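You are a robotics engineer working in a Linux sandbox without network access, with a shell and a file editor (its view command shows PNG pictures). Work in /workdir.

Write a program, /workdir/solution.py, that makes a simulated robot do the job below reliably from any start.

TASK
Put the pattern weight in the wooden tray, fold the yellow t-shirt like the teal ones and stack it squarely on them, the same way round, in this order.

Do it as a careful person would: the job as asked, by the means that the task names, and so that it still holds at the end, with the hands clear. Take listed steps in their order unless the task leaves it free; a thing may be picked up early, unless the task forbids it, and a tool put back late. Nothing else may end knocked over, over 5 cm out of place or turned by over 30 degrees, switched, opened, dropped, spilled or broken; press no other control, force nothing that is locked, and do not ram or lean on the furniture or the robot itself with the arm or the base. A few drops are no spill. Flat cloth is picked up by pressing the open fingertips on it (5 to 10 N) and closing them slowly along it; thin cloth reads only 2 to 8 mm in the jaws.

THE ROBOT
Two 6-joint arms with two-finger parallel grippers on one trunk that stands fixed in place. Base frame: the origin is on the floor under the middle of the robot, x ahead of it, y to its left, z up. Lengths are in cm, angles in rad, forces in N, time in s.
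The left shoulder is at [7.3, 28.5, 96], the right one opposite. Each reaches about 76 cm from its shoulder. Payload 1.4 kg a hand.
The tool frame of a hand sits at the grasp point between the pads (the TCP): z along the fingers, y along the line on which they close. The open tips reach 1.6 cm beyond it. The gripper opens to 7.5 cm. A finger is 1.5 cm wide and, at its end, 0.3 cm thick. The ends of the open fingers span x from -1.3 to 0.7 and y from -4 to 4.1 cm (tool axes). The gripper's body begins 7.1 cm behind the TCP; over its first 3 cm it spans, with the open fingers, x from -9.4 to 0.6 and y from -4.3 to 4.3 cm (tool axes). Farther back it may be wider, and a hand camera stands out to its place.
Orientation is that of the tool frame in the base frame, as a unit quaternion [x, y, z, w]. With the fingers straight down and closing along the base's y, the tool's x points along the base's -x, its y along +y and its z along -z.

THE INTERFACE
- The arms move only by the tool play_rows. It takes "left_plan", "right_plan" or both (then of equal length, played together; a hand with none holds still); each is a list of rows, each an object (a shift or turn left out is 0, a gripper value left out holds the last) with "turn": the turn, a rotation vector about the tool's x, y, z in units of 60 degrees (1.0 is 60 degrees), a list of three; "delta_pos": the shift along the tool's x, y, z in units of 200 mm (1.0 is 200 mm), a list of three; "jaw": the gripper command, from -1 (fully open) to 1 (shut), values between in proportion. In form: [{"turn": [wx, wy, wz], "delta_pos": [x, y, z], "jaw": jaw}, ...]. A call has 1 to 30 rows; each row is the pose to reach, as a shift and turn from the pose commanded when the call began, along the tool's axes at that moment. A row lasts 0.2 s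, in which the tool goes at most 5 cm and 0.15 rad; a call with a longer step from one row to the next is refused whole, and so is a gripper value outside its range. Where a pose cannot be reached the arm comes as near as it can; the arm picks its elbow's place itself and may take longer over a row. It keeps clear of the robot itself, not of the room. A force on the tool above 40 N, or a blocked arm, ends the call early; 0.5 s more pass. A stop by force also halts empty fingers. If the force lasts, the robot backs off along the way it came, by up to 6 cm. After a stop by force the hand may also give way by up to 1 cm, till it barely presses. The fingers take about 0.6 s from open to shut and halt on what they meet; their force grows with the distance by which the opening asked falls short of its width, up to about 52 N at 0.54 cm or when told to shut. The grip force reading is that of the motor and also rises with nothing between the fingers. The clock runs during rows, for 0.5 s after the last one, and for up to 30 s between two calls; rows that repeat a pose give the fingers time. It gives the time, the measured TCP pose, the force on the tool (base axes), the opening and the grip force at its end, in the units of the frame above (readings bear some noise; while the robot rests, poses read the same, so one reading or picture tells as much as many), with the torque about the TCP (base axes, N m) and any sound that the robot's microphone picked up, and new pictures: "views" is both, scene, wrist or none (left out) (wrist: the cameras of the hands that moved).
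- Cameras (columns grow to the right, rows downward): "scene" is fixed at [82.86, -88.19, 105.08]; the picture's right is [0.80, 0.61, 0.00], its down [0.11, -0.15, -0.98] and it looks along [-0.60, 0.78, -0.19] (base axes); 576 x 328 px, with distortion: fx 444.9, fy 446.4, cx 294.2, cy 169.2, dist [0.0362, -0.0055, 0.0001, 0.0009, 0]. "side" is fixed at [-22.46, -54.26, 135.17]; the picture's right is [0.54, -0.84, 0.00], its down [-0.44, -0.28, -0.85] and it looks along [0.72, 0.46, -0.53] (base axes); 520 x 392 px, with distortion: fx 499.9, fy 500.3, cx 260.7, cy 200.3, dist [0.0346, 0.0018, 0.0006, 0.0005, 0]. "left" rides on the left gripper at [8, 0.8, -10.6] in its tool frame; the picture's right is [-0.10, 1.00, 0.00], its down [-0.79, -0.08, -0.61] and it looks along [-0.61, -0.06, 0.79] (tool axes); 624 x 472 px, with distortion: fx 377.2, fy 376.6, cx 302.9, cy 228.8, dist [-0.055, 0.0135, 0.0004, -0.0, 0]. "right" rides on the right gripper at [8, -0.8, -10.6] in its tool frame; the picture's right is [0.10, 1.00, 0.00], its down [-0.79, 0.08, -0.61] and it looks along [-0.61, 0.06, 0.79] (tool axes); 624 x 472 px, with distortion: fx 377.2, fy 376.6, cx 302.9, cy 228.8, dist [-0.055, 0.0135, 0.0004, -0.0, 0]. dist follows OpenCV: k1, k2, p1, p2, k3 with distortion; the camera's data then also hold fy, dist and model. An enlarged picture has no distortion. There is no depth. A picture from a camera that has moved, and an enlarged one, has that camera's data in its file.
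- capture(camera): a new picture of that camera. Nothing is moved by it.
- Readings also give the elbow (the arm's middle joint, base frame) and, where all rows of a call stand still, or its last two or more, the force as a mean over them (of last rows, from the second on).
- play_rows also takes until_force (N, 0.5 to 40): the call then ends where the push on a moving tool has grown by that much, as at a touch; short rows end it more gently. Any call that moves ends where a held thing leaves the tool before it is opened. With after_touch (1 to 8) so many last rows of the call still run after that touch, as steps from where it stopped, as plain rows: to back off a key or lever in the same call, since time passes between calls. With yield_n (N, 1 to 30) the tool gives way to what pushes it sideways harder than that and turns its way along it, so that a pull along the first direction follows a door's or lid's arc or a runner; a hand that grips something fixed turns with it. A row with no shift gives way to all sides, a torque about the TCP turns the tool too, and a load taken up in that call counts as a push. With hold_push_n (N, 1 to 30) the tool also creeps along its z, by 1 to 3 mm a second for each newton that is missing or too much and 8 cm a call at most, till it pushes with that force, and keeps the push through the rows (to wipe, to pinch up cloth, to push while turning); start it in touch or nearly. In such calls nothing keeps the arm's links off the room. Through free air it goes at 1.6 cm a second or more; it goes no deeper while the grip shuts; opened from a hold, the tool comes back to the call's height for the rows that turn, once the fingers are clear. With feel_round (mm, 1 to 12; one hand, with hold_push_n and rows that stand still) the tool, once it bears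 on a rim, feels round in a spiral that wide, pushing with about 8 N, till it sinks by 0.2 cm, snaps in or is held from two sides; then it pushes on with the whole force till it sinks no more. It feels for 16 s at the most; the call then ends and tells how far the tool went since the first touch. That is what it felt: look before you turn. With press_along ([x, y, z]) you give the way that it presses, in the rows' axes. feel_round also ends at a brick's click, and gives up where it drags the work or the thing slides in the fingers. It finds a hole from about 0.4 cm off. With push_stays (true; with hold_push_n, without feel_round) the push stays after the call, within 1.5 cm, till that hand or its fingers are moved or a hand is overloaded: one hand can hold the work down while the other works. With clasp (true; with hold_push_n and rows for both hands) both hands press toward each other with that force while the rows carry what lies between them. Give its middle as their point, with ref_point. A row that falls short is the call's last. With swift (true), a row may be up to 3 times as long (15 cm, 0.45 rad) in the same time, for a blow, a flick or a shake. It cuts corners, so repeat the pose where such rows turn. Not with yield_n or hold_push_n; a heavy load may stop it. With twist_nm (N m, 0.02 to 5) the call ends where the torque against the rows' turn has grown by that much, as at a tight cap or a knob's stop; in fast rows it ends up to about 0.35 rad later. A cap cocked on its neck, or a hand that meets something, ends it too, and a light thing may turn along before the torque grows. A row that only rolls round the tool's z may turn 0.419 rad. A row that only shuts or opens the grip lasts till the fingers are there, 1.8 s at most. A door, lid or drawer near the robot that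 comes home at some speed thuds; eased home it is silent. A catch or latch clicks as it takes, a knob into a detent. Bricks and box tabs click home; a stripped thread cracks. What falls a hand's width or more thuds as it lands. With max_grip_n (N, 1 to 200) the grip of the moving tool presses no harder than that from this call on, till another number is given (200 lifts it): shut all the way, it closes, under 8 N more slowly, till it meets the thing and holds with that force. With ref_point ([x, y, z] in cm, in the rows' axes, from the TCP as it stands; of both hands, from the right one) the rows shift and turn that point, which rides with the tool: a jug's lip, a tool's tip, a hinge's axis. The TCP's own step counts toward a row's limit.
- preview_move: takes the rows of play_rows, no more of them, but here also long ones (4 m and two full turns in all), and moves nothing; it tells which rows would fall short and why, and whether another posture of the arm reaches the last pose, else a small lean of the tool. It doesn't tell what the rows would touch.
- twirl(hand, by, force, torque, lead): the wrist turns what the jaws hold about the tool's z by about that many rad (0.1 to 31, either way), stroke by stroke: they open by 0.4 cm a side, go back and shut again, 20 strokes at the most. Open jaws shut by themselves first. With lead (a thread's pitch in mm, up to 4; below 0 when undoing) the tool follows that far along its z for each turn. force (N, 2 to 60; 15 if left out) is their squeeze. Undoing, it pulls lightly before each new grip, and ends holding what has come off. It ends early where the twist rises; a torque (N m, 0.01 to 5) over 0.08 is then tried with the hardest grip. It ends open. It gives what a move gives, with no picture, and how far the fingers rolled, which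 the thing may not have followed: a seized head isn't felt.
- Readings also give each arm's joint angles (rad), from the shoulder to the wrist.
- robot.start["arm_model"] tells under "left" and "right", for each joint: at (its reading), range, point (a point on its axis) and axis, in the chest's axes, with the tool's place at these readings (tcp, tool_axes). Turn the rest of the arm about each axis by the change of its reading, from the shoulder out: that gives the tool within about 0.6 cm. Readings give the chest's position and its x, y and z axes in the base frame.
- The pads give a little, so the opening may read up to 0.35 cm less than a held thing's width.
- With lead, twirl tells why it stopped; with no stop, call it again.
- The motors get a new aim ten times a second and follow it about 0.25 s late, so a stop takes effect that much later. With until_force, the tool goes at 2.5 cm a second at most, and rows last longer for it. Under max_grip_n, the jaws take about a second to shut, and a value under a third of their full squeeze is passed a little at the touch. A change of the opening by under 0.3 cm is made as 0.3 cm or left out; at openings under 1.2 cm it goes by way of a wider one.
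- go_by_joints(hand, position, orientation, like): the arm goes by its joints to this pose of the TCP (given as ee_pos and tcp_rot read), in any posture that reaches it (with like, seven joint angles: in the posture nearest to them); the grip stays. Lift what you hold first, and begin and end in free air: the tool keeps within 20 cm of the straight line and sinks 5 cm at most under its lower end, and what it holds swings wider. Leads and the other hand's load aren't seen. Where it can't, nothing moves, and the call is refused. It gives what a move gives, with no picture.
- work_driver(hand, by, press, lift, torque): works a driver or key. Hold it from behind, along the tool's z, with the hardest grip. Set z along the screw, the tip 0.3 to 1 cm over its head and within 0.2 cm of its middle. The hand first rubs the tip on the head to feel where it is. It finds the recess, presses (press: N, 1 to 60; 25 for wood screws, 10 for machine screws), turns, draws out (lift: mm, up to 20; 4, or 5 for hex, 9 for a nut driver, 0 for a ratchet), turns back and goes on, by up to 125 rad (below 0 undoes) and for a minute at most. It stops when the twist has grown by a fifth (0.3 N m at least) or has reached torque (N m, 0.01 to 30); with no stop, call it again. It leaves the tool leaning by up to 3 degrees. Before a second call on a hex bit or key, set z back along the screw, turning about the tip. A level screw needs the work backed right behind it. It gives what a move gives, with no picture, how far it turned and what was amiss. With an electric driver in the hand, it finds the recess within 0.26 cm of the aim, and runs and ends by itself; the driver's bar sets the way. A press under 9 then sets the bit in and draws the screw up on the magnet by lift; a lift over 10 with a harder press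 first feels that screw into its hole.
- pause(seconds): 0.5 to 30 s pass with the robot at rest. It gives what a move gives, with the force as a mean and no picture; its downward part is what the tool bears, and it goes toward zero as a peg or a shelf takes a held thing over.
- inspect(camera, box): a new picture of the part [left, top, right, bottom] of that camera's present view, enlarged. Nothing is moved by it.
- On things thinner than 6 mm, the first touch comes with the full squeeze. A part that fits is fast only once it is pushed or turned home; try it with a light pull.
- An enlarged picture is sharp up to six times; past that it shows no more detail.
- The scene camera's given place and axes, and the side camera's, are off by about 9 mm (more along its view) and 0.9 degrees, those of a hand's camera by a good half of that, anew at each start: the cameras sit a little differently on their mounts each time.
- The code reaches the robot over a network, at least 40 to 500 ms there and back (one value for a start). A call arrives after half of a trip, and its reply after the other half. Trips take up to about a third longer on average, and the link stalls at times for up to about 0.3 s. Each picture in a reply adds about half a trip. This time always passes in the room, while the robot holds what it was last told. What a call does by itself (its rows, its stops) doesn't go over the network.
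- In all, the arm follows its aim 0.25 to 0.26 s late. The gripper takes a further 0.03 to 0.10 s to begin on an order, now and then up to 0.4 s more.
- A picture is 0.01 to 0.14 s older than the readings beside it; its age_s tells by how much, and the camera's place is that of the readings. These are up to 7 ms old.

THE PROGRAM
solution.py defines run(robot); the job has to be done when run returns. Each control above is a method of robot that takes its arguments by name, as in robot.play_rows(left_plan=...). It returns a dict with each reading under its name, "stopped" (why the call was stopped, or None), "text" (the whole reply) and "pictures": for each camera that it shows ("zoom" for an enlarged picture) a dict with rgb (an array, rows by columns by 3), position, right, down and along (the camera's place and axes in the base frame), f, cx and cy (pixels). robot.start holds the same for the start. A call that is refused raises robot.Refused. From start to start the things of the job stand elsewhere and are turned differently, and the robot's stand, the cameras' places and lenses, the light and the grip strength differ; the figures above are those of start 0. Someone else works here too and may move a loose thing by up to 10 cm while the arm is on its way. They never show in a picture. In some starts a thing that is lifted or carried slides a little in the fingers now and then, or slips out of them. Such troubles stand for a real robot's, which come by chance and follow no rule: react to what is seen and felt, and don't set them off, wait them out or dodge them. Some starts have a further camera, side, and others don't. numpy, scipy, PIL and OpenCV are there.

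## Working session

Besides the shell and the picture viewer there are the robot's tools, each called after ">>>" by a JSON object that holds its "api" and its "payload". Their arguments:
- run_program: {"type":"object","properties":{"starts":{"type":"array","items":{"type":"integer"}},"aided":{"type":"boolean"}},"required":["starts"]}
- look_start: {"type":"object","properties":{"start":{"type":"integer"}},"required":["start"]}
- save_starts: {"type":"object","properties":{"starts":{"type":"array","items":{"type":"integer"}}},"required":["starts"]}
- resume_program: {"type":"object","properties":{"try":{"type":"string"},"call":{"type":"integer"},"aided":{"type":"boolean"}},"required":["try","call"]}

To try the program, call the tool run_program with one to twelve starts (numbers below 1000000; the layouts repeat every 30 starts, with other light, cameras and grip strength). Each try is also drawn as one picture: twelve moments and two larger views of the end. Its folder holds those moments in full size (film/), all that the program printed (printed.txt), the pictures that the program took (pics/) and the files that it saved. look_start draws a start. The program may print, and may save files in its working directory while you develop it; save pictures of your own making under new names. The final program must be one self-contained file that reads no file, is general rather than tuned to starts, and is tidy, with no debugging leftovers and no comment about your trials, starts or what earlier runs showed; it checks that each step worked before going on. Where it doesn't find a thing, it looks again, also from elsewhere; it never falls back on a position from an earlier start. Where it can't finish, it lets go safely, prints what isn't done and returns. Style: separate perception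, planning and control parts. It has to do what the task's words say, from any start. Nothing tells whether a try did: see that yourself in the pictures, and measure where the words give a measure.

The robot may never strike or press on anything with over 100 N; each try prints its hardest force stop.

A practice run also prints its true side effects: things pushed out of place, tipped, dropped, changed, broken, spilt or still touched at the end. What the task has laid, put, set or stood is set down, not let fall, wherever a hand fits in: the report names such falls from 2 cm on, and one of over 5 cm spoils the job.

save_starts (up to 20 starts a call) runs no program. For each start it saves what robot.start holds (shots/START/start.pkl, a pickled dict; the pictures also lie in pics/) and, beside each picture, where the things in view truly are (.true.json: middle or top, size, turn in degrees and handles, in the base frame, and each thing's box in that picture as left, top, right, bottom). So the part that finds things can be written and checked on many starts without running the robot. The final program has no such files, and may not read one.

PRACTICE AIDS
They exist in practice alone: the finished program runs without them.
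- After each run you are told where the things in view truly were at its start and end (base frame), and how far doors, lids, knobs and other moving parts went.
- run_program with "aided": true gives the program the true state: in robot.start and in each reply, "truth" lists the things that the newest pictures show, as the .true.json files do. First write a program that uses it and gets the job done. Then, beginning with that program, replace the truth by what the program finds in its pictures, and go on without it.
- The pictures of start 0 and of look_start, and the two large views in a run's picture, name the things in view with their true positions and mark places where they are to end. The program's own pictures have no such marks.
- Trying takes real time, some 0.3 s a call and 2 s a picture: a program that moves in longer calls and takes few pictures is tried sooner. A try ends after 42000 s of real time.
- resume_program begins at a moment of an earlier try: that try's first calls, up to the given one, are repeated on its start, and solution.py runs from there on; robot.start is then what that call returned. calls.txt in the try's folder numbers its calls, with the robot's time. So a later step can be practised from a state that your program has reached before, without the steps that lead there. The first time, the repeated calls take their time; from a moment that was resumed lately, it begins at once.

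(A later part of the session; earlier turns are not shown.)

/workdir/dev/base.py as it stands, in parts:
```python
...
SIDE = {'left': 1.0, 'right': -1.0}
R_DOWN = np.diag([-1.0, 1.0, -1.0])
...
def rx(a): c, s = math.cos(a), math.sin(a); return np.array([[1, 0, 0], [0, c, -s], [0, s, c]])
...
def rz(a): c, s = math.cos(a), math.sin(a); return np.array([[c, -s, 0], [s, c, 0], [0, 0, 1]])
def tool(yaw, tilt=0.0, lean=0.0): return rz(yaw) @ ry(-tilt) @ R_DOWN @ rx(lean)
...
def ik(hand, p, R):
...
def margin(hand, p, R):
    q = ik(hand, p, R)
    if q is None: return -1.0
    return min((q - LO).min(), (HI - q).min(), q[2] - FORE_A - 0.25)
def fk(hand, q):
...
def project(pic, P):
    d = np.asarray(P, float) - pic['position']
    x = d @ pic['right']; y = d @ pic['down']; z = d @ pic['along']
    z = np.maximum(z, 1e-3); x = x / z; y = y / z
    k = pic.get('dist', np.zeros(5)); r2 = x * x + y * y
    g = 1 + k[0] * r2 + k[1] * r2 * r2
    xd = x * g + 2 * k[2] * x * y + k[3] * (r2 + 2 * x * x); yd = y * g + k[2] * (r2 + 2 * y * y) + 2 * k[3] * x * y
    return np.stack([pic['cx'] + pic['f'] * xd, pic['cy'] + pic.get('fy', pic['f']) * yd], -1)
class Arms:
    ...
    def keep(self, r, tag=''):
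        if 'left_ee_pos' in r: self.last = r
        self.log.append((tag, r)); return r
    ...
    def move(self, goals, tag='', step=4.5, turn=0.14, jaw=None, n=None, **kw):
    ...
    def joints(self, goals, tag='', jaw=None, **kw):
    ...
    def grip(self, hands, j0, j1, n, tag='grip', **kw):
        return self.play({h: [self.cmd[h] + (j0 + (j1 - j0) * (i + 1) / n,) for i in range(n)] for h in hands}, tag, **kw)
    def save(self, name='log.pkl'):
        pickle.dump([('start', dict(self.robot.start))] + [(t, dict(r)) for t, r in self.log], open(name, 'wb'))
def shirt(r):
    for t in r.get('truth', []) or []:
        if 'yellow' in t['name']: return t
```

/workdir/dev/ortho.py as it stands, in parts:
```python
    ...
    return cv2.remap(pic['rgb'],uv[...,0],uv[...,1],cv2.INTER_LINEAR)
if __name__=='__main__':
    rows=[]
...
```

```bash
cd /workdir; cat > dev/e1.py <<'E'
CAMP={'left':np.array([8,0.8,-10.6]),'right':np.array([8,-0.8,-10.6])}
def camrot(h):
    s=SIDE[h]
    C=np.stack([[-0.1*s,1,0],[-0.79,-0.08*s,-0.61],[-0.61,-0.06*s,0.79]],1);U,_,V=np.linalg.svd(C);return U@V
def viewpose(h,xy,up=10,zmax=130):
    best=None
    for z in range(96,zmax,2):
        c=[]
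        for yaw in range(-180,180,5):
            Rc=rz(math.radians(yaw))@np.array([[0,1,0],[1,0,0],[0,0,-1.]])@rx(math.radians(-up))
            R=Rc@camrot(h).T;p=np.array([*xy,z])-R@CAMP[h]
            m=margin(h,p,R)
            if m>0.05: c.append((m,yaw,p,R))
        if c: best=max(c,key=lambda t:t[0])[2:]
    return best
def run(robot):
    A=Arms(robot)
    try:
        print(robot.start['truth'])
        r=A.joints({'right':viewpose('right',(38,-45),20,114),'left':viewpose('left',(40,-7),20,118)},'view',views='wrist')
        print(r['text']); print(r.keys()); print(r['truth'])
        t=time.time();r=A.keep(robot.inspect(camera='right',box=[160,0,470,230]));print(time.time()-t,r['text'],r.keys())
        r=A.keep(robot.inspect(camera='left',box=[160,0,470,230]))
        y=shirt(robot.start);n=np.array(y['neck'])
        R=tool(math.radians(-40),0.1)
        A.joints({'left':(np.array([n[0]-0.5,n[1]-2,82]),R),'right':(np.array([25,-35,100.]),tool(math.radians(60),0.7))},'above',views='wrist')
        r=A.move({'left':(np.array([n[0]-0.5,n[1]-2,72]),R)},'down',until_force=5,views='wrist');print(r['text'])
        r=A.grip(['left'],-1,1,10,hold_push_n=6,views='wrist');print(r['text'])
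        A.move({'left':(np.array([n[0]-0.5,n[1]-2,95]),R)},'up',views='both')
        r=A.joints({'left':(np.array([45,0,125.]),tool(math.radians(-40),1.3))},'up',views='both');print(r['text'],shirt(r))
        r=A.keep(robot.pause(seconds=2));print(r['text'],shirt(r))
        for c in ['right','scene','side']:
            t=time.time();r=A.keep(robot.capture(camera=c));print(time.time()-t,r['text'],shirt(r))
    finally:
        A.save()
E
cat dev/base.py dev/e1.py > solution.py
```

```text
(no output)
```

>>> {"api": "run_program", "payload": {"starts": [10], "aided": true}}

```text
start 10: the program crashed; ended at 25 s after 7 calls; force stops 0; side effects: ct tee is still touched; picture: runs/004_start10/film.png
truly, at the start (base frame, cm): pattern weight middle [37.5, -26.8, 75.8], turned -6.0 degrees; wooden tray top [35.0, 27.5, 74.5], turned 90.0 degrees; yellow t-shirt middle [40.2, -7.5, 76.4], its own corners (two of the hem, then the upper outer ends) [[39.0, -5.0, 74.2], [36.1, 0.4, 74.3], [38.3, 0.8, 74.4], [44.4, -13.3, 74.1]], the middle of its top edge [43.8, 3.9, 74.2], 26% lying open; wooden tray middle [35.0, 27.5, 75.1], turned -90.0 degrees; folded teal t-shirt middle [37.8, -44.9, 77.0], turned -73.0 degrees; folded teal t-shirt middle [38.1, -43.8, 75.0], turned -76.0 degrees
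truly, at the end (base frame, cm): pattern weight middle [37.5, -26.8, 75.8], turned -6.0 degrees; wooden tray top [35.0, 27.5, 74.5], turned 90.0 degrees; yellow t-shirt middle [41.3, -3.1, 80.0], its own corners (two of the hem, then the upper outer ends) [[38.9, -3.3, 74.2], [34.3, 1.3, 74.4], [35.0, 3.3, 74.1], [47.3, -1.6, 74.1]], the middle of its top edge [42.1, 3.9, 89.2], 23% lying open; folded teal t-shirt middle [37.8, -44.9, 77.0], turned -73.0 degrees; folded teal t-shirt middle [38.1, -43.8, 75.0], turned -76.0 degrees; wooden tray middle [35.0, 27.5, 75.1], turned -90.0 degrees; beeswax middle [69.0, 32.0, 75.1], turned 90.0 degrees
08, 0.859, 1.567, -0.059]
left_elbow: [25.69, 14.89, 109.2]
right_ee_pos: [25.36, -35.45, 100.02]
right_tcp_rot: [-0.474, 0.814, 0.165, 0.293]
right_ft_force: [-0.6, -0.2, 0.2]
right_torque: [-0.04, 0.0, 0.0]
right_gripper_width: 7.51
right_grasp_force: 0.1
right_joint angles: [-0.634, -0.269, 0.0, 2.016, 1.48, 0.89, -1.719]
right_elbow: [2.0, -27.0, 121.5]
left joints allow a turn about the tool's z of: [1.92, -2.094]
chest position: [-0.01, -0.01, 96.02]
chest axes: [[1.0, 0.0, 0.0001], [0.0, 1.0, 0.0], [-0.0001, 0.0, 1.0]]
stopped in row 3 (left hand): the force on the tool changed by as much as was asked; the commanded pose now lies on the row's line, as far along as the tool got
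grip t=23.4 real=127.4 left cmd [43.71  1.41 76.3 ] meas [44.17  0.97 76.  ] rot [ 0.07 -2.58  0.83] F [-7.1, 5.7, 7.5] w 0.7 g 7.2 stop None
time_s: 23.4
left_ee_pos: [44.17, 0.97, 76.0]
left_tcp_rot: [0.348, 0.935, -0.025, 0.068]
left_ft_force: [-7.1, 5.7, 7.5]
left_mean force: [-5.28, 3.74, 6.29]
left_torque: [-0.08, -0.02, -0.01]
left_gripper_width: 0.7
left_grasp_force: 7.2
left_joint angles: [0.653, 1.063, 0.0, 1.091, 0.845, 1.562, -0.059]
left_elbow: [25.9, 14.78, 108.89]
right_ee_pos: [25.36, -35.45, 100.02]
right_tcp_rot: [-0.474, 0.814, 0.165, 0.292]
right_ft_force: [0.3, 0.3, 0.2]
right_mean force: [0.26, 0.03, 0.0]
right_torque: [0.01, 0.0, -0.02]
right_gripper_width: 7.51
right_grasp_force: 0.1
right_joint angles: [-0.634, -0.269, 0.0, 2.016, 1.48, 0.89, -1.719]
right_elbow: [2.0, -27.0, 121.5]
left joints allow a turn about the tool's z of: [1.92, -2.094]
chest position: [-0.01, -0.01, 96.02]
chest axes: [[1.0, 0.0, 0.0001], [0.0, 1.0, 0.0], [-0.0001, 0.0, 1.0]]
up t=25.1 real=26.4 left cmd [43.3  1.9 95. ] meas [43.17  1.97 90.84] rot [ 0.04 -2.32  0.83] F [0.1, 0.1, -0.4] w 0.46 g 55.3 stop None
Traceback (most recent call last):
  File "solution.py", line 142, in run
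    r=A.joints({'left':(np.array([45,0,125.]),tool(math.radians(-40),1.3))},'up',views='both');print(r['text'],shirt(r))
  File "solution.py", line 97, in joints
    paths = {h: [fk(h, q0[h] + (q1[h] - q0[h]) * (i + 1) / m)[:2] + (jaw,) for i in range(m)] for h in goals}
                                ~~~~~~^~~~~~~
TypeError: unsupported operand type(s) for -: 'float' and 'NoneType'
```

```bash
cd /workdir; ls runs runs/004_start10 runs/004_start10/*/; cat runs/004_start10/calls.txt; grep -E "real=|^[0-9]" runs/004_start10/printed.txt | cut -c1-260
```

```text
runs:
002_start1
004_start10

runs/004_start10:
calls.txt
film
film.png
log.pkl
pics
printed.txt
solution.py

runs/004_start10/film/:
00_0s.png
01_0s.png
02_5s.png
03_5s.png
04_15s.png
05_15s.png
06_23s.png
07_23s.png
08_25s.png
09_25s.png
10_25s.png
11_25s.png

runs/004_start10/pics/:
000_left.json
000_left.png
000_right.json
000_right.png
000_scene.json
000_scene.png
000_side.json
000_side.png
001_left.json
001_left.png
001_right.json
001_right.png
003_zoom.json
003_zoom.png
004_zoom.json
004_zoom.png
005_left.json
005_left.png
005_right.json
005_right.png
006_left.json
006_left.png
008_left.json
008_left.png
010_left.json
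010_left.png
010_scene.json
010_scene.png
1 5.1 s play_rows
2 5.5 s inspect
3 5.7 s inspect
4 9.9 s play_rows
5 14.5 s play_rows
6 23.4 s play_rows
7 25.1 s play_rows
view t=5.1 real=3.4 right cmd [ 37.22 -40.63  99.46] meas [ 37.22 -40.28  99.06] rot [-0.85 -1.32  1.47] F [2.9, 0.7, 1.0] w 7.51 g 0.0 stop None
view t=5.1 real=3.4 left cmd [ 35.56  -6.99 101.46] meas [ 35.4   -6.72 101.64] rot [-1.17 -0.88 -3.17] F [-3.3, 5.5, -4.4] w 7.51 g 0.0 stop None
0.5015385150909424 1.96 times; it has an f, cx and cy of its own dict_keys(['stopped', 'text', '1.96 times; it has an f, cx and cy of its own', 'truth', 'pictures'])
above t=9.9 real=3.2 left cmd [43.3  1.9 82. ] meas [43.57  1.89 83.36] rot [-0.95 -0.95  2.8 ] F [0.2, -0.5, 2.0] w 7.51 g 0.0 stop None
above t=9.9 real=3.2 right cmd [ 25. -35. 100.] meas [ 25.27 -35.63  99.91] rot [ 0.11  1.81 -0.45] F [2.8, -1.3, 1.7] w 7.51 g 0.1 stop None
down t=14.5 real=26.8 left cmd [43.3  1.9 72. ] meas [43.71  1.41 76.3 ] rot [-0.05 -1.56  0.83] F [-0.3, 0.8, 2.9] w 7.48 g 0.1 stop stopped in row 3 (left hand): the force on the tool changed by as much as was asked; the commanded pose now lies on the row's 
grip t=23.4 real=127.4 left cmd [43.71  1.41 76.3 ] meas [44.17  0.97 76.  ] rot [ 0.07 -2.58  0.83] F [-7.1, 5.7, 7.5] w 0.7 g 7.2 stop None
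up t=25.1 real=26.4 left cmd [43.3  1.9 95. ] meas [43.17  1.97 90.84] rot [ 0.04 -2.32  0.83] F [0.1, 0.1, -0.4] w 0.46 g 55.3 stop None
```

View /workdir/runs/004_start10/film.png

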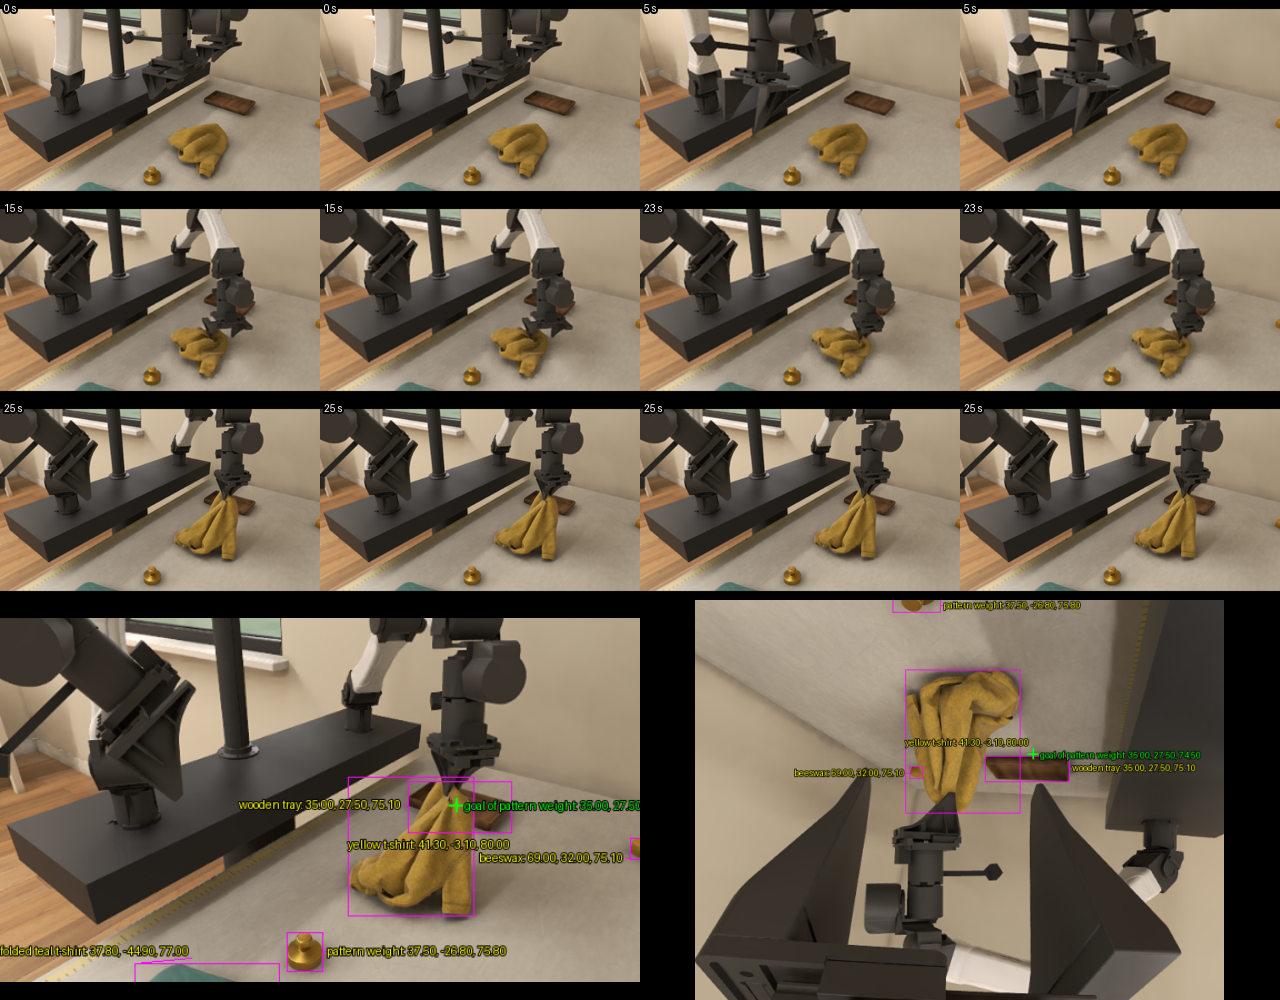

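```bash
cd /workdir; cat > dev/mont.py <<'E'
import cv2,numpy as np,sys,os
def mont(ims,cols,w,h,labels=None):
    out=[]
    for k,i in enumerate(ims):
        s=min(w/i.shape[1],h/i.shape[0]);j=cv2.resize(i,None,fx=s,fy=s,interpolation=cv2.INTER_AREA if s<1 else cv2.INTER_CUBIC)
        if j.ndim==2: j=cv2.cvtColor(j,cv2.COLOR_GRAY2BGR)
        c=np.zeros((h,w,3),np.uint8);c[:j.shape[0],:j.shape[1]]=j[:h,:w]
        if labels: cv2.putText(c,labels[k],(3,14),0,0.5,(0,0,255),1,cv2.LINE_AA)
        out.append(c)
    while len(out)%cols: out.append(np.zeros_like(out[0]))
    return np.vstack([np.hstack(out[i:i+cols]) for i in range(0,len(out),cols)])
if __name__=='__main__':
    cols,w,h=map(int,sys.argv[1:4]);fs=sys.argv[4:]
    cv2.imwrite('/workdir/tmp/m.png',mont([cv2.imread(f) for f in fs],cols,w,h,[os.path.basename(f)[:-4] for f in fs]))
E
cd runs/004_start10/pics; python3 ../../../dev/mont.py 3 620 470 001_left.png 003_zoom.png 004_zoom.png 005_left.png 006_left.png 008_left.png; cat 003_zoom.json; python3 -c "
import cv2;print(cv2.imread('003_zoom.png').shape)"
```

```text
{"position": [38.09, -44.79, 111.46], "right": [-0.9862, -0.1652, 0.0104], "down": [-0.15, 0.9186, 0.3657], "along": [-0.0699, 0.3591, -0.9307], "f": 738.3, "cx": 287.2, "cy": 465.3, "age_s": 0.105}(471, 624, 3)
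```

View /workdir/tmp/m.png

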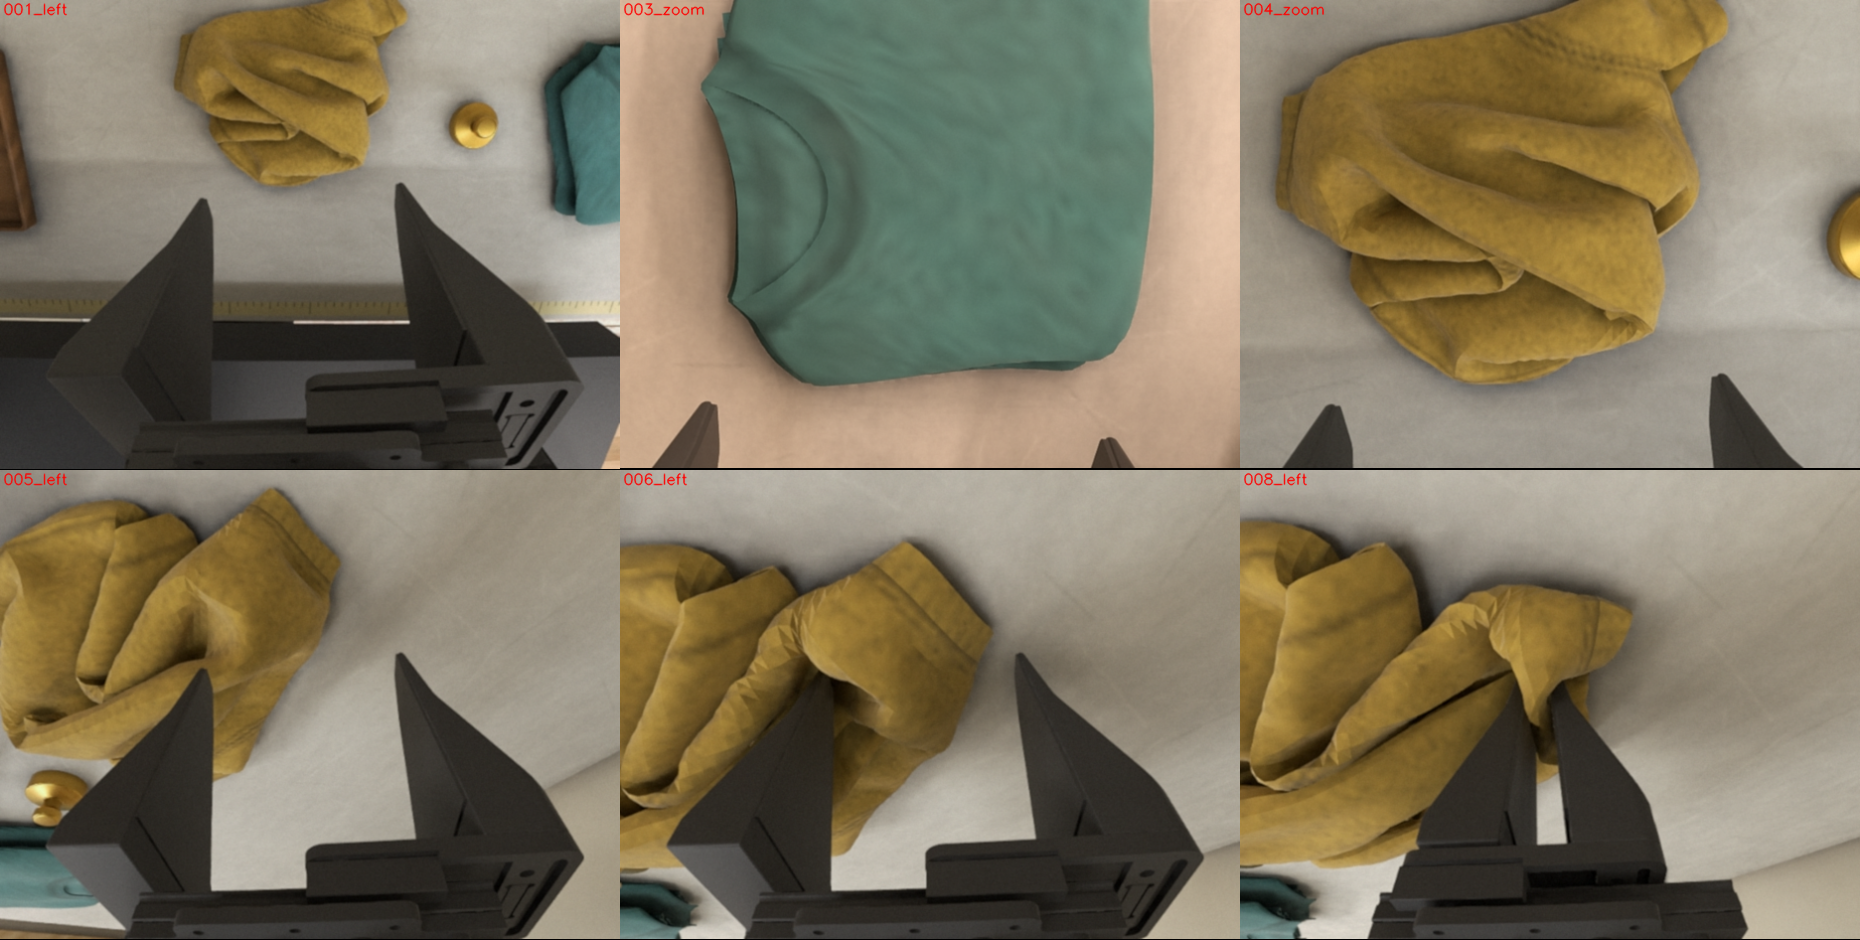

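```bash
cd /workdir; cat >> dev/base.py <<'E'
CAMP={'left':np.array([8,0.8,-10.6]),'right':np.array([8,-0.8,-10.6])}
def camrot(h):
    s=SIDE[h]
    C=np.stack([[-0.1*s,1,0],[-0.79,-0.08*s,-0.61],[-0.61,-0.06*s,0.79]],1);U,_,V=np.linalg.svd(C);return U@V
CAMR={h:camrot(h) for h in SIDE}
def reach(h,p,yaw=None,m=0.08,extra=0.0):
    p=np.array(p,float)
    if yaw is None: yaw=math.atan2(p[1]-30*SIDE[h],p[0]-6)
    for t in range(0,120,2):
        if margin(h,p,tool(yaw,math.radians(t)))>m: return p,tool(yaw,math.radians(t)+extra)
def park(h): return reach(h,(22,45*SIDE[h],100))
E
cat > dev/e2.py <<'E'
def run(robot):
    A=Arms(robot)
    rng=np.random.default_rng(1)
    try:
        T={t['name']:t for t in robot.start['truth'] if 'centre' in t}
        c=np.array(T['yellow t-shirt']['centre']);tray=np.array(T['wooden tray']['centre'])
        for h in SIDE: A.cmd[h]=(A.cmd[h][0],R_DOWN)
        A.joints({h:park(h) for h in SIDE},'park')
        for h in SIDE:
            n=0
            while n<22:
                p=c+[rng.uniform(-22,12),rng.uniform(-22,22),0];p[2]=rng.uniform(88,110)
                if p[0]<27: continue
                az=math.atan2(p[1]-30*SIDE[h],p[0]-6)
                R=tool(az+rng.uniform(-2,2),rng.uniform(-0.4,0.7),rng.uniform(-0.3,0.3))
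                if margin(h,p,R)<0.1: continue
                C=R@CAMR[h];pic=dict(position=p+R@CAMP[h],right=C[:,0],down=C[:,1],along=C[:,2],f=377,cx=303,cy=229)
                u=project(pic,c)
                if not(100<u[0]<520 and 40<u[1]<220): continue
                q0=ik(h,*A.cmd[h]);q1=ik(h,p,R)
                if min(fk(h,q0+(q1-q0)*s)[0][2] for s in np.linspace(0,1,20))<87: continue
                A.joints({h:(p,R)},'pose',views='wrist');n+=1
                A.log[-1][1]['cmd']=dict(A.cmd)
            if h=='left':
                x=tray[0]-15;y=tray[1]-14
            else:
                x=tray[0]-15;y=tray[1]-45
            x=max(x,28)
            p,R=reach(h,(x,y,92));A.joints({h:(p,R)},'pre')
            p,R=reach(h,(x,y,80));A.joints({h:(p,R)},'pre')
            for z in [77,76,75,74,73,72,71,70,72,74,76,78,80]:
                A.move({h:(np.array([x,y,z]),R)},'press',jaw=0,n=2)
                A.log[-1][1]['cmd']=dict(A.cmd)
            A.move({h:(np.array([x,y,92]),R)},'up',jaw=1,views='wrist')
            A.joints({h:park(h)},'park',jaw=-1)
    finally:
        A.save()
E
cat dev/base.py dev/e2.py > solution.py
```

```text
(no output)
```

>>> {"api": "run_program", "payload": {"starts": [11,14,19], "aided": true}}

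```text
start 11: the program ran to its end; ended at 150 s after 79 calls; force stops 0; side effects: none; picture: runs/005_start11/film.png
truly, at the start (base frame, cm): pattern weight middle [48.1, -22.6, 75.8], turned -79.0 degrees; wooden tray top [50.0, 22.5, 74.5], turned 90.0 degrees; yellow t-shirt middle [46.4, -7.7, 76.4], its own corners (two of the hem, then the upper outer ends) [[45.1, -5.2, 74.2], [41.8, 0.0, 74.3], [44.1, 0.5, 74.4], [51.0, -13.2, 74.1]], the middle of its top edge [49.4, 3.9, 74.2], 26% lying open; wooden tray middle [50.0, 22.5, 75.1], turned -90.0 degrees; folded teal t-shirt middle [49.6, -43.9, 77.0], turned -91.0 degrees; folded teal t-shirt middle [50.2, -43.4, 75.0], turned -94.0 degrees
truly, at the end (base frame, cm): pattern weight middle [48.1, -22.6, 75.8], turned -79.0 degrees; wooden tray top [50.0, 22.5, 74.5], turned 90.0 degrees; yellow t-shirt middle [46.4, -7.7, 76.4], its own corners (two of the hem, then the upper outer ends) [[45.1, -5.2, 74.2], [41.8, 0.0, 74.3], [44.1, 0.5, 74.4], [51.0, -13.2, 74.1]], the middle of its top edge [49.4, 3.9, 74.2], 26% lying open; folded teal t-shirt middle [49.6, -43.9, 77.0], turned -91.0 degrees; folded teal t-shirt middle [50.2, -43.4, 75.0], turned -94.0 degrees; wooden tray middle [50.0, 22.5, 75.1], turned -90.0 degrees
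51 g 0.0 stop None
pre t=132.9 real=2.0 right cmd [ 35.  -22.5  92. ] meas [ 35.04 -22.33  91.49] rot [-0.8   1.75 -2.75] F [4.2, 0.8, 1.1] w 7.51 g 0.0 stop None
pre t=134.1 real=0.8 right cmd [ 35.  -22.5  80. ] meas [ 34.29 -22.47  80.61] rot [-0.23  1.82 -0.09] F [0.4, 0.5, 0.2] w 7.51 g 0.0 stop None
press t=135.1 real=0.7 right cmd [ 35.  -22.5  77. ] meas [ 35.2  -22.32  77.63] rot [-0.24  0.08  0.14] F [0.6, 0.9, 1.8] w 3.7 g 0.1 stop None
press t=136.1 real=0.7 right cmd [ 35.  -22.5  76. ] meas [ 35.61 -22.32  76.54] rot [-0.13 -0.82  0.14] F [-0.6, 0.5, 2.1] w 3.7 g 0.0 stop None
press t=137.1 real=0.7 right cmd [ 35.  -22.5  75. ] meas [ 35.69 -22.29  75.67] rot [-0.11 -0.94  0.14] F [-0.4, 1.0, 2.8] w 3.7 g 0.0 stop None
press t=138.1 real=0.8 right cmd [ 35.  -22.5  74. ] meas [ 35.83 -22.33  75.56] rot [-0.1  -1.05  0.25] F [-1.9, 0.4, 10.3] w 3.7 g 0.0 stop None
press t=139.1 real=0.7 right cmd [ 35.  -22.5  73. ] meas [ 35.82 -22.33  75.49] rot [-0.1  -1.05  0.36] F [-4.1, 0.6, 17.9] w 3.67 g 0.1 stop None
press t=140.1 real=0.6 right cmd [ 35.  -22.5  72. ] meas [ 35.83 -22.31  75.43] rot [-0.03 -0.7   0.25] F [-2.5, 0.8, 24.2] w 3.67 g 0.1 stop None
press t=141.1 real=0.7 right cmd [ 35.  -22.5  71. ] meas [ 35.82 -22.31  75.32] rot [-0.   -0.    0.25] F [-4.4, 1.6, 30.9] w 3.67 g 0.1 stop None
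press t=142.1 real=0.7 right cmd [ 35.  -22.5  70. ] meas [ 35.65 -22.39  75.  ] rot [0.01 0.81 0.25] F [-4.0, 0.5, 35.5] w 3.67 g 0.0 stop None
press t=143.0 real=0.7 right cmd [ 35.  -22.5  72. ] meas [ 35.85 -22.32  75.41] rot [-0.03  0.23  0.36] F [1.1, 2.2, 24.9] w 3.67 g 0.0 stop None
press t=144.0 real=0.7 right cmd [ 35.  -22.5  74. ] meas [ 35.88 -22.3   75.53] rot [ 0.03 -0.23  0.36] F [2.8, 1.9, 12.1] w 3.67 g 0.1 stop None
press t=145.0 real=0.7 right cmd [ 35.  -22.5  76. ] meas [ 35.81 -22.32  75.68] rot [-0.07 -0.36  0.36] F [4.1, 1.8, -0.4] w 3.7 g 0.0 stop None
press t=146.0 real=0.8 right cmd [ 35.  -22.5  78. ] meas [ 35.24 -22.48  77.22] rot [-0.04  0.34  0.36] F [1.2, 0.4, -1.9] w 3.7 g 0.0 stop None
press t=147.0 real=0.7 right cmd [ 35.  -22.5  80. ] meas [ 34.8  -22.62  78.99] rot [-0.03  1.15  0.36] F [0.6, -0.1, -1.9] w 3.7 g 0.1 stop None
up t=148.2 real=1.3 right cmd [ 35.  -22.5  92. ] meas [ 35.6  -22.42  90.69] rot [ 0.02 -1.04  0.25] F [0.0, 0.0, -0.6] w 0.0 g 39.2 stop None
park t=150.4 real=1.4 right cmd [ 22. -45. 100.] meas [ 22.2  -45.34 100.01] rot [ 0.68 -0.76 -0.08] F [2.3, -2.4, 1.2] w 7.48 g 0.0 stop None

start 14: the program ran to its end; ended at 150 s after 79 calls; force stops 0; side effects: none; picture: runs/005_start14/film.png
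truly, at the start (base frame, cm): pattern weight middle [52.7, -23.7, 75.8], turned 32.0 degrees; wooden tray top [50.0, 22.5, 74.5], turned 90.0 degrees; yellow t-shirt middle [49.8, -4.9, 76.4], its own corners (two of the hem, then the upper outer ends) [[48.6, -2.4, 74.2], [45.3, 2.9, 74.3], [47.5, 3.3, 74.4], [54.4, -10.4, 74.1]], the middle of its top edge [52.9, 6.7, 74.2], 26% lying open; wooden tray middle [50.0, 22.5, 75.1], turned -90.0 degrees; folded teal t-shirt middle [49.0, -45.0, 77.0], turned -61.0 degrees; folded teal t-shirt middle [49.1, -44.3, 75.0], turned -63.0 degrees
truly, at the end (base frame, cm): pattern weight middle [52.7, -23.7, 75.8], turned 32.0 degrees; wooden tray top [50.0, 22.5, 74.5], turned 90.0 degrees; yellow t-shirt middle [49.8, -4.9, 76.4], its own corners (two of the hem, then the upper outer ends) [[48.6, -2.4, 74.2], [45.3, 2.9, 74.3], [47.5, 3.3, 74.4], [54.4, -10.4, 74.1]], the middle of its top edge [52.9, 6.7, 74.2], 26% lying open; folded teal t-shirt middle [49.0, -45.0, 77.0], turned -61.0 degrees; folded teal t-shirt middle [49.1, -44.3, 75.0], turned -63.0 degrees; wooden tray middle [50.0, 22.5, 75.1], turned -90.0 degrees
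.7] w 7.49 g 0.1 stop None
pre t=133.0 real=1.1 right cmd [ 35.  -22.5  92. ] meas [ 36.12 -22.81  92.31] rot [ 2.49 -2.34  3.59] F [-0.4, -0.8, 1.7] w 7.49 g 0.0 stop None
pre t=134.2 real=0.8 right cmd [ 35.  -22.5  80. ] meas [ 34.41 -23.17  80.74] rot [1.02 1.98 1.06] F [-1.2, 0.0, 1.2] w 7.49 g 0.1 stop None
press t=135.2 real=0.7 right cmd [ 35.  -22.5  77. ] meas [ 35.23 -23.    77.55] rot [1.11 0.37 1.06] F [0.0, 0.9, 1.6] w 3.71 g 0.0 stop None
press t=136.1 real=0.8 right cmd [ 35.  -22.5  76. ] meas [ 35.58 -22.85  76.46] rot [ 1.1  -0.44  1.06] F [-0.2, 0.5, 2.3] w 3.71 g 0.0 stop None
press t=137.1 real=0.6 right cmd [ 35.  -22.5  75. ] meas [ 35.67 -22.92  75.58] rot [ 1.1  -0.44  1.06] F [0.9, 1.1, 5.4] w 3.71 g 0.0 stop None
press t=138.0 real=0.6 right cmd [ 35.  -22.5  74. ] meas [ 35.66 -22.89  75.54] rot [ 0.98 -0.45  1.06] F [-1.5, 0.3, 10.6] w 3.68 g 0.1 stop None
press t=139.0 real=0.6 right cmd [ 35.  -22.5  73. ] meas [ 35.69 -22.85  75.5 ] rot [ 1.07 -0.21  0.95] F [-3.6, -1.0, 19.5] w 3.68 g 0.1 stop None
press t=140.0 real=0.6 right cmd [ 35.  -22.5  72. ] meas [ 35.7  -22.84  75.45] rot [1.01 0.24 0.83] F [-1.8, -1.1, 27.0] w 3.68 g 0.1 stop None
press t=140.9 real=0.6 right cmd [ 35.  -22.5  71. ] meas [ 35.58 -22.87  75.22] rot [0.91 1.04 0.72] F [-2.7, -1.3, 32.1] w 3.68 g 0.1 stop None
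press t=141.9 real=0.6 right cmd [ 35.  -22.5  70. ] meas [ 35.54 -22.86  75.11] rot [0.74 1.48 0.72] F [-3.2, -1.6, 37.5] w 3.68 g 0.1 stop None
press t=142.8 real=0.6 right cmd [ 35.  -22.5  72. ] meas [ 35.72 -22.8   75.45] rot [0.69 0.9  0.61] F [2.1, -0.2, 26.1] w 3.68 g 0.0 stop None
press t=143.8 real=0.8 right cmd [ 35.  -22.5  74. ] meas [ 35.7  -22.81  75.53] rot [0.67 0.2  0.61] F [2.8, -0.1, 13.2] w 3.68 g 0.0 stop None
press t=144.8 real=0.6 right cmd [ 35.  -22.5  76. ] meas [ 35.69 -22.83  75.6 ] rot [ 0.71 -0.14  0.61] F [4.4, 2.0, 0.5] w 3.71 g 0.0 stop None
press t=145.7 real=0.7 right cmd [ 35.  -22.5  78. ] meas [ 35.17 -22.93  77.01] rot [0.62 0.54 0.61] F [1.2, -0.1, -2.1] w 3.71 g 0.0 stop None
press t=146.7 real=0.6 right cmd [ 35.  -22.5  80. ] meas [ 34.68 -23.06  78.8 ] rot [0.75 1.37 0.61] F [-0.5, -0.6, -1.7] w 3.71 g 0.0 stop None
up t=147.8 real=1.3 right cmd [ 35.  -22.5  92. ] meas [ 36.24 -22.7   90.99] rot [ 0.74 -1.29  0.61] F [0.0, 0.0, -1.3] w 0.0 g 39.4 stop None
park t=149.8 real=1.4 right cmd [ 22. -45. 100.] meas [ 22.69 -45.48  99.79] rot [ 1.33 -1.63  0.54] F [2.4, -1.8, 2.2] w 7.49 g 0.1 stop None

start 19: the program ran to its end; ended at 164 s after 79 calls; force stops 2, the hardest at 53 N; side effects: none; picture: runs/005_start19/film.png
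truly, at the start (base frame, cm): pattern weight middle [58.0, -25.7, 75.8], turned 80.0 degrees; wooden tray top [40.0, 22.5, 74.5], turned 90.0 degrees; yellow t-shirt middle [45.9, -5.0, 76.4], its own corners (two of the hem, then the upper outer ends) [[44.5, -2.6, 74.2], [41.1, 2.6, 74.3], [43.4, 3.1, 74.4], [50.5, -10.5, 74.1]], the middle of its top edge [48.6, 6.7, 74.2], 26% lying open; wooden tray middle [40.0, 22.5, 75.1], turned -90.0 degrees; folded teal t-shirt middle [49.5, -50.2, 77.0], turned -85.0 degrees; folded teal t-shirt middle [50.0, -49.5, 75.0], turned -88.0 degrees
truly, at the end (base frame, cm): pattern weight middle [58.0, -25.7, 75.8], turned 80.0 degrees; wooden tray top [40.0, 22.5, 74.5], turned 90.0 degrees; yellow t-shirt middle [45.9, -5.0, 76.4], its own corners (two of the hem, then the upper outer ends) [[44.5, -2.6, 74.2], [41.1, 2.6, 74.3], [43.4, 3.1, 74.4], [50.5, -10.5, 74.1]], the middle of its top edge [48.6, 6.7, 74.2], 26% lying open; folded teal t-shirt middle [49.5, -50.2, 77.0], turned -85.0 degrees; folded teal t-shirt middle [50.0, -49.5, 75.0], turned -88.0 degrees; wooden tray middle [40.0, 22.5, 75.1], turned -90.0 degrees
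stop None
press t=147.4 real=0.9 right cmd [ 28.  -22.5  77. ] meas [ 28.06 -22.46  77.43] rot [-0.28  0.3  -0.06] F [-0.3, 1.5, 2.1] w 3.8 g 0.0 stop None
press t=148.5 real=0.7 right cmd [ 28.  -22.5  76. ] meas [ 28.46 -22.32  76.4 ] rot [-0.26 -0.51  0.07] F [-0.2, 0.8, 1.2] w 3.8 g 0.0 stop None
press t=149.5 real=0.7 right cmd [ 28.  -22.5  75. ] meas [ 28.44 -22.33  75.64] rot [-0.28 -0.4   0.07] F [-0.7, 1.4, 9.0] w 3.78 g 0.0 stop None
press t=150.6 real=0.8 right cmd [ 28.  -22.5  74. ] meas [ 28.43 -22.34  75.61] rot [-0.17 -0.38  0.07] F [-2.3, 1.6, 19.2] w 3.78 g 0.1 stop None
press t=151.6 real=0.7 right cmd [ 28.  -22.5  73. ] meas [ 28.47 -22.33  75.58] rot [-0.15  0.21  0.07] F [-2.8, 2.0, 29.2] w 3.78 g 0.1 stop None
press t=152.7 real=0.8 right cmd [ 28.  -22.5  72. ] meas [ 28.28 -22.4   75.34] rot [-0.07  1.15  0.18] F [-1.8, 1.9, 37.9] w 3.76 g 0.0 stop None
press t=153.7 real=0.8 right cmd [ 28.  -22.5  71. ] meas [ 28.51 -22.29  75.6 ] rot [-0.06  1.04  0.18] F [0.3, 2.2, 7.0] w 3.78 g 0.1 stop stopped in row 2 (right hand): the force on the tool passed its limit at 45 N (the readings are from after the stop); the commanded pose is now the measured one
press t=155.0 real=0.9 right cmd [ 28.  -22.5  70. ] meas [ 28.53 -22.27  75.62] rot [0.21 2.24 0.18] F [1.0, 1.6, 4.7] w 3.78 g 0.1 stop stopped in row 2 (right hand): the force on the tool passed its limit at 53 N (the readings are from after the stop); the commanded pose is now the measured one
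press t=156.0 real=0.9 right cmd [ 28.  -22.5  72. ] meas [ 28.15 -22.39  75.33] rot [0.32 2.96 0.16] F [-1.5, 2.4, 35.7] w 3.78 g 0.0 stop None
press t=157.1 real=0.8 right cmd [ 28.  -22.5  74. ] meas [ 28.5  -22.28  75.6 ] rot [0.27 1.9  0.18] F [3.2, 2.3, 19.3] w 3.78 g 0.2 stop None
press t=158.1 real=0.7 right cmd [ 28.  -22.5  76. ] meas [ 28.46 -22.29  75.65] rot [0.21 1.54 0.18] F [4.7, 2.2, -1.1] w 3.8 g 0.0 stop None
press t=159.2 real=0.6 right cmd [ 28.  -22.5  78. ] meas [ 27.73 -22.58  77.32] rot [0.17 2.47 0.18] F [1.0, 0.3, -2.0] w 3.8 g 0.1 stop None
press t=160.3 real=0.6 right cmd [ 28.  -22.5  80. ] meas [ 27.53 -22.63  79.19] rot [0.21 2.94 0.18] F [-0.2, 0.3, -1.8] w 3.8 g 0.1 stop None
up t=161.7 real=1.2 right cmd [ 28.  -22.5  92. ] meas [ 29.19 -22.06  90.97] rot [0.3  0.28 0.18] F [-0.2, -0.2, -1.2] w 0.0 g 42.9 stop None
park t=164.0 real=1.2 right cmd [ 22. -45. 100.] meas [ 22.92 -44.61  99.58] rot [ 1.57  1.47 -0.44] F [-0.1, -0.9, -2.0] w 7.5 g 0.0 stop None
```

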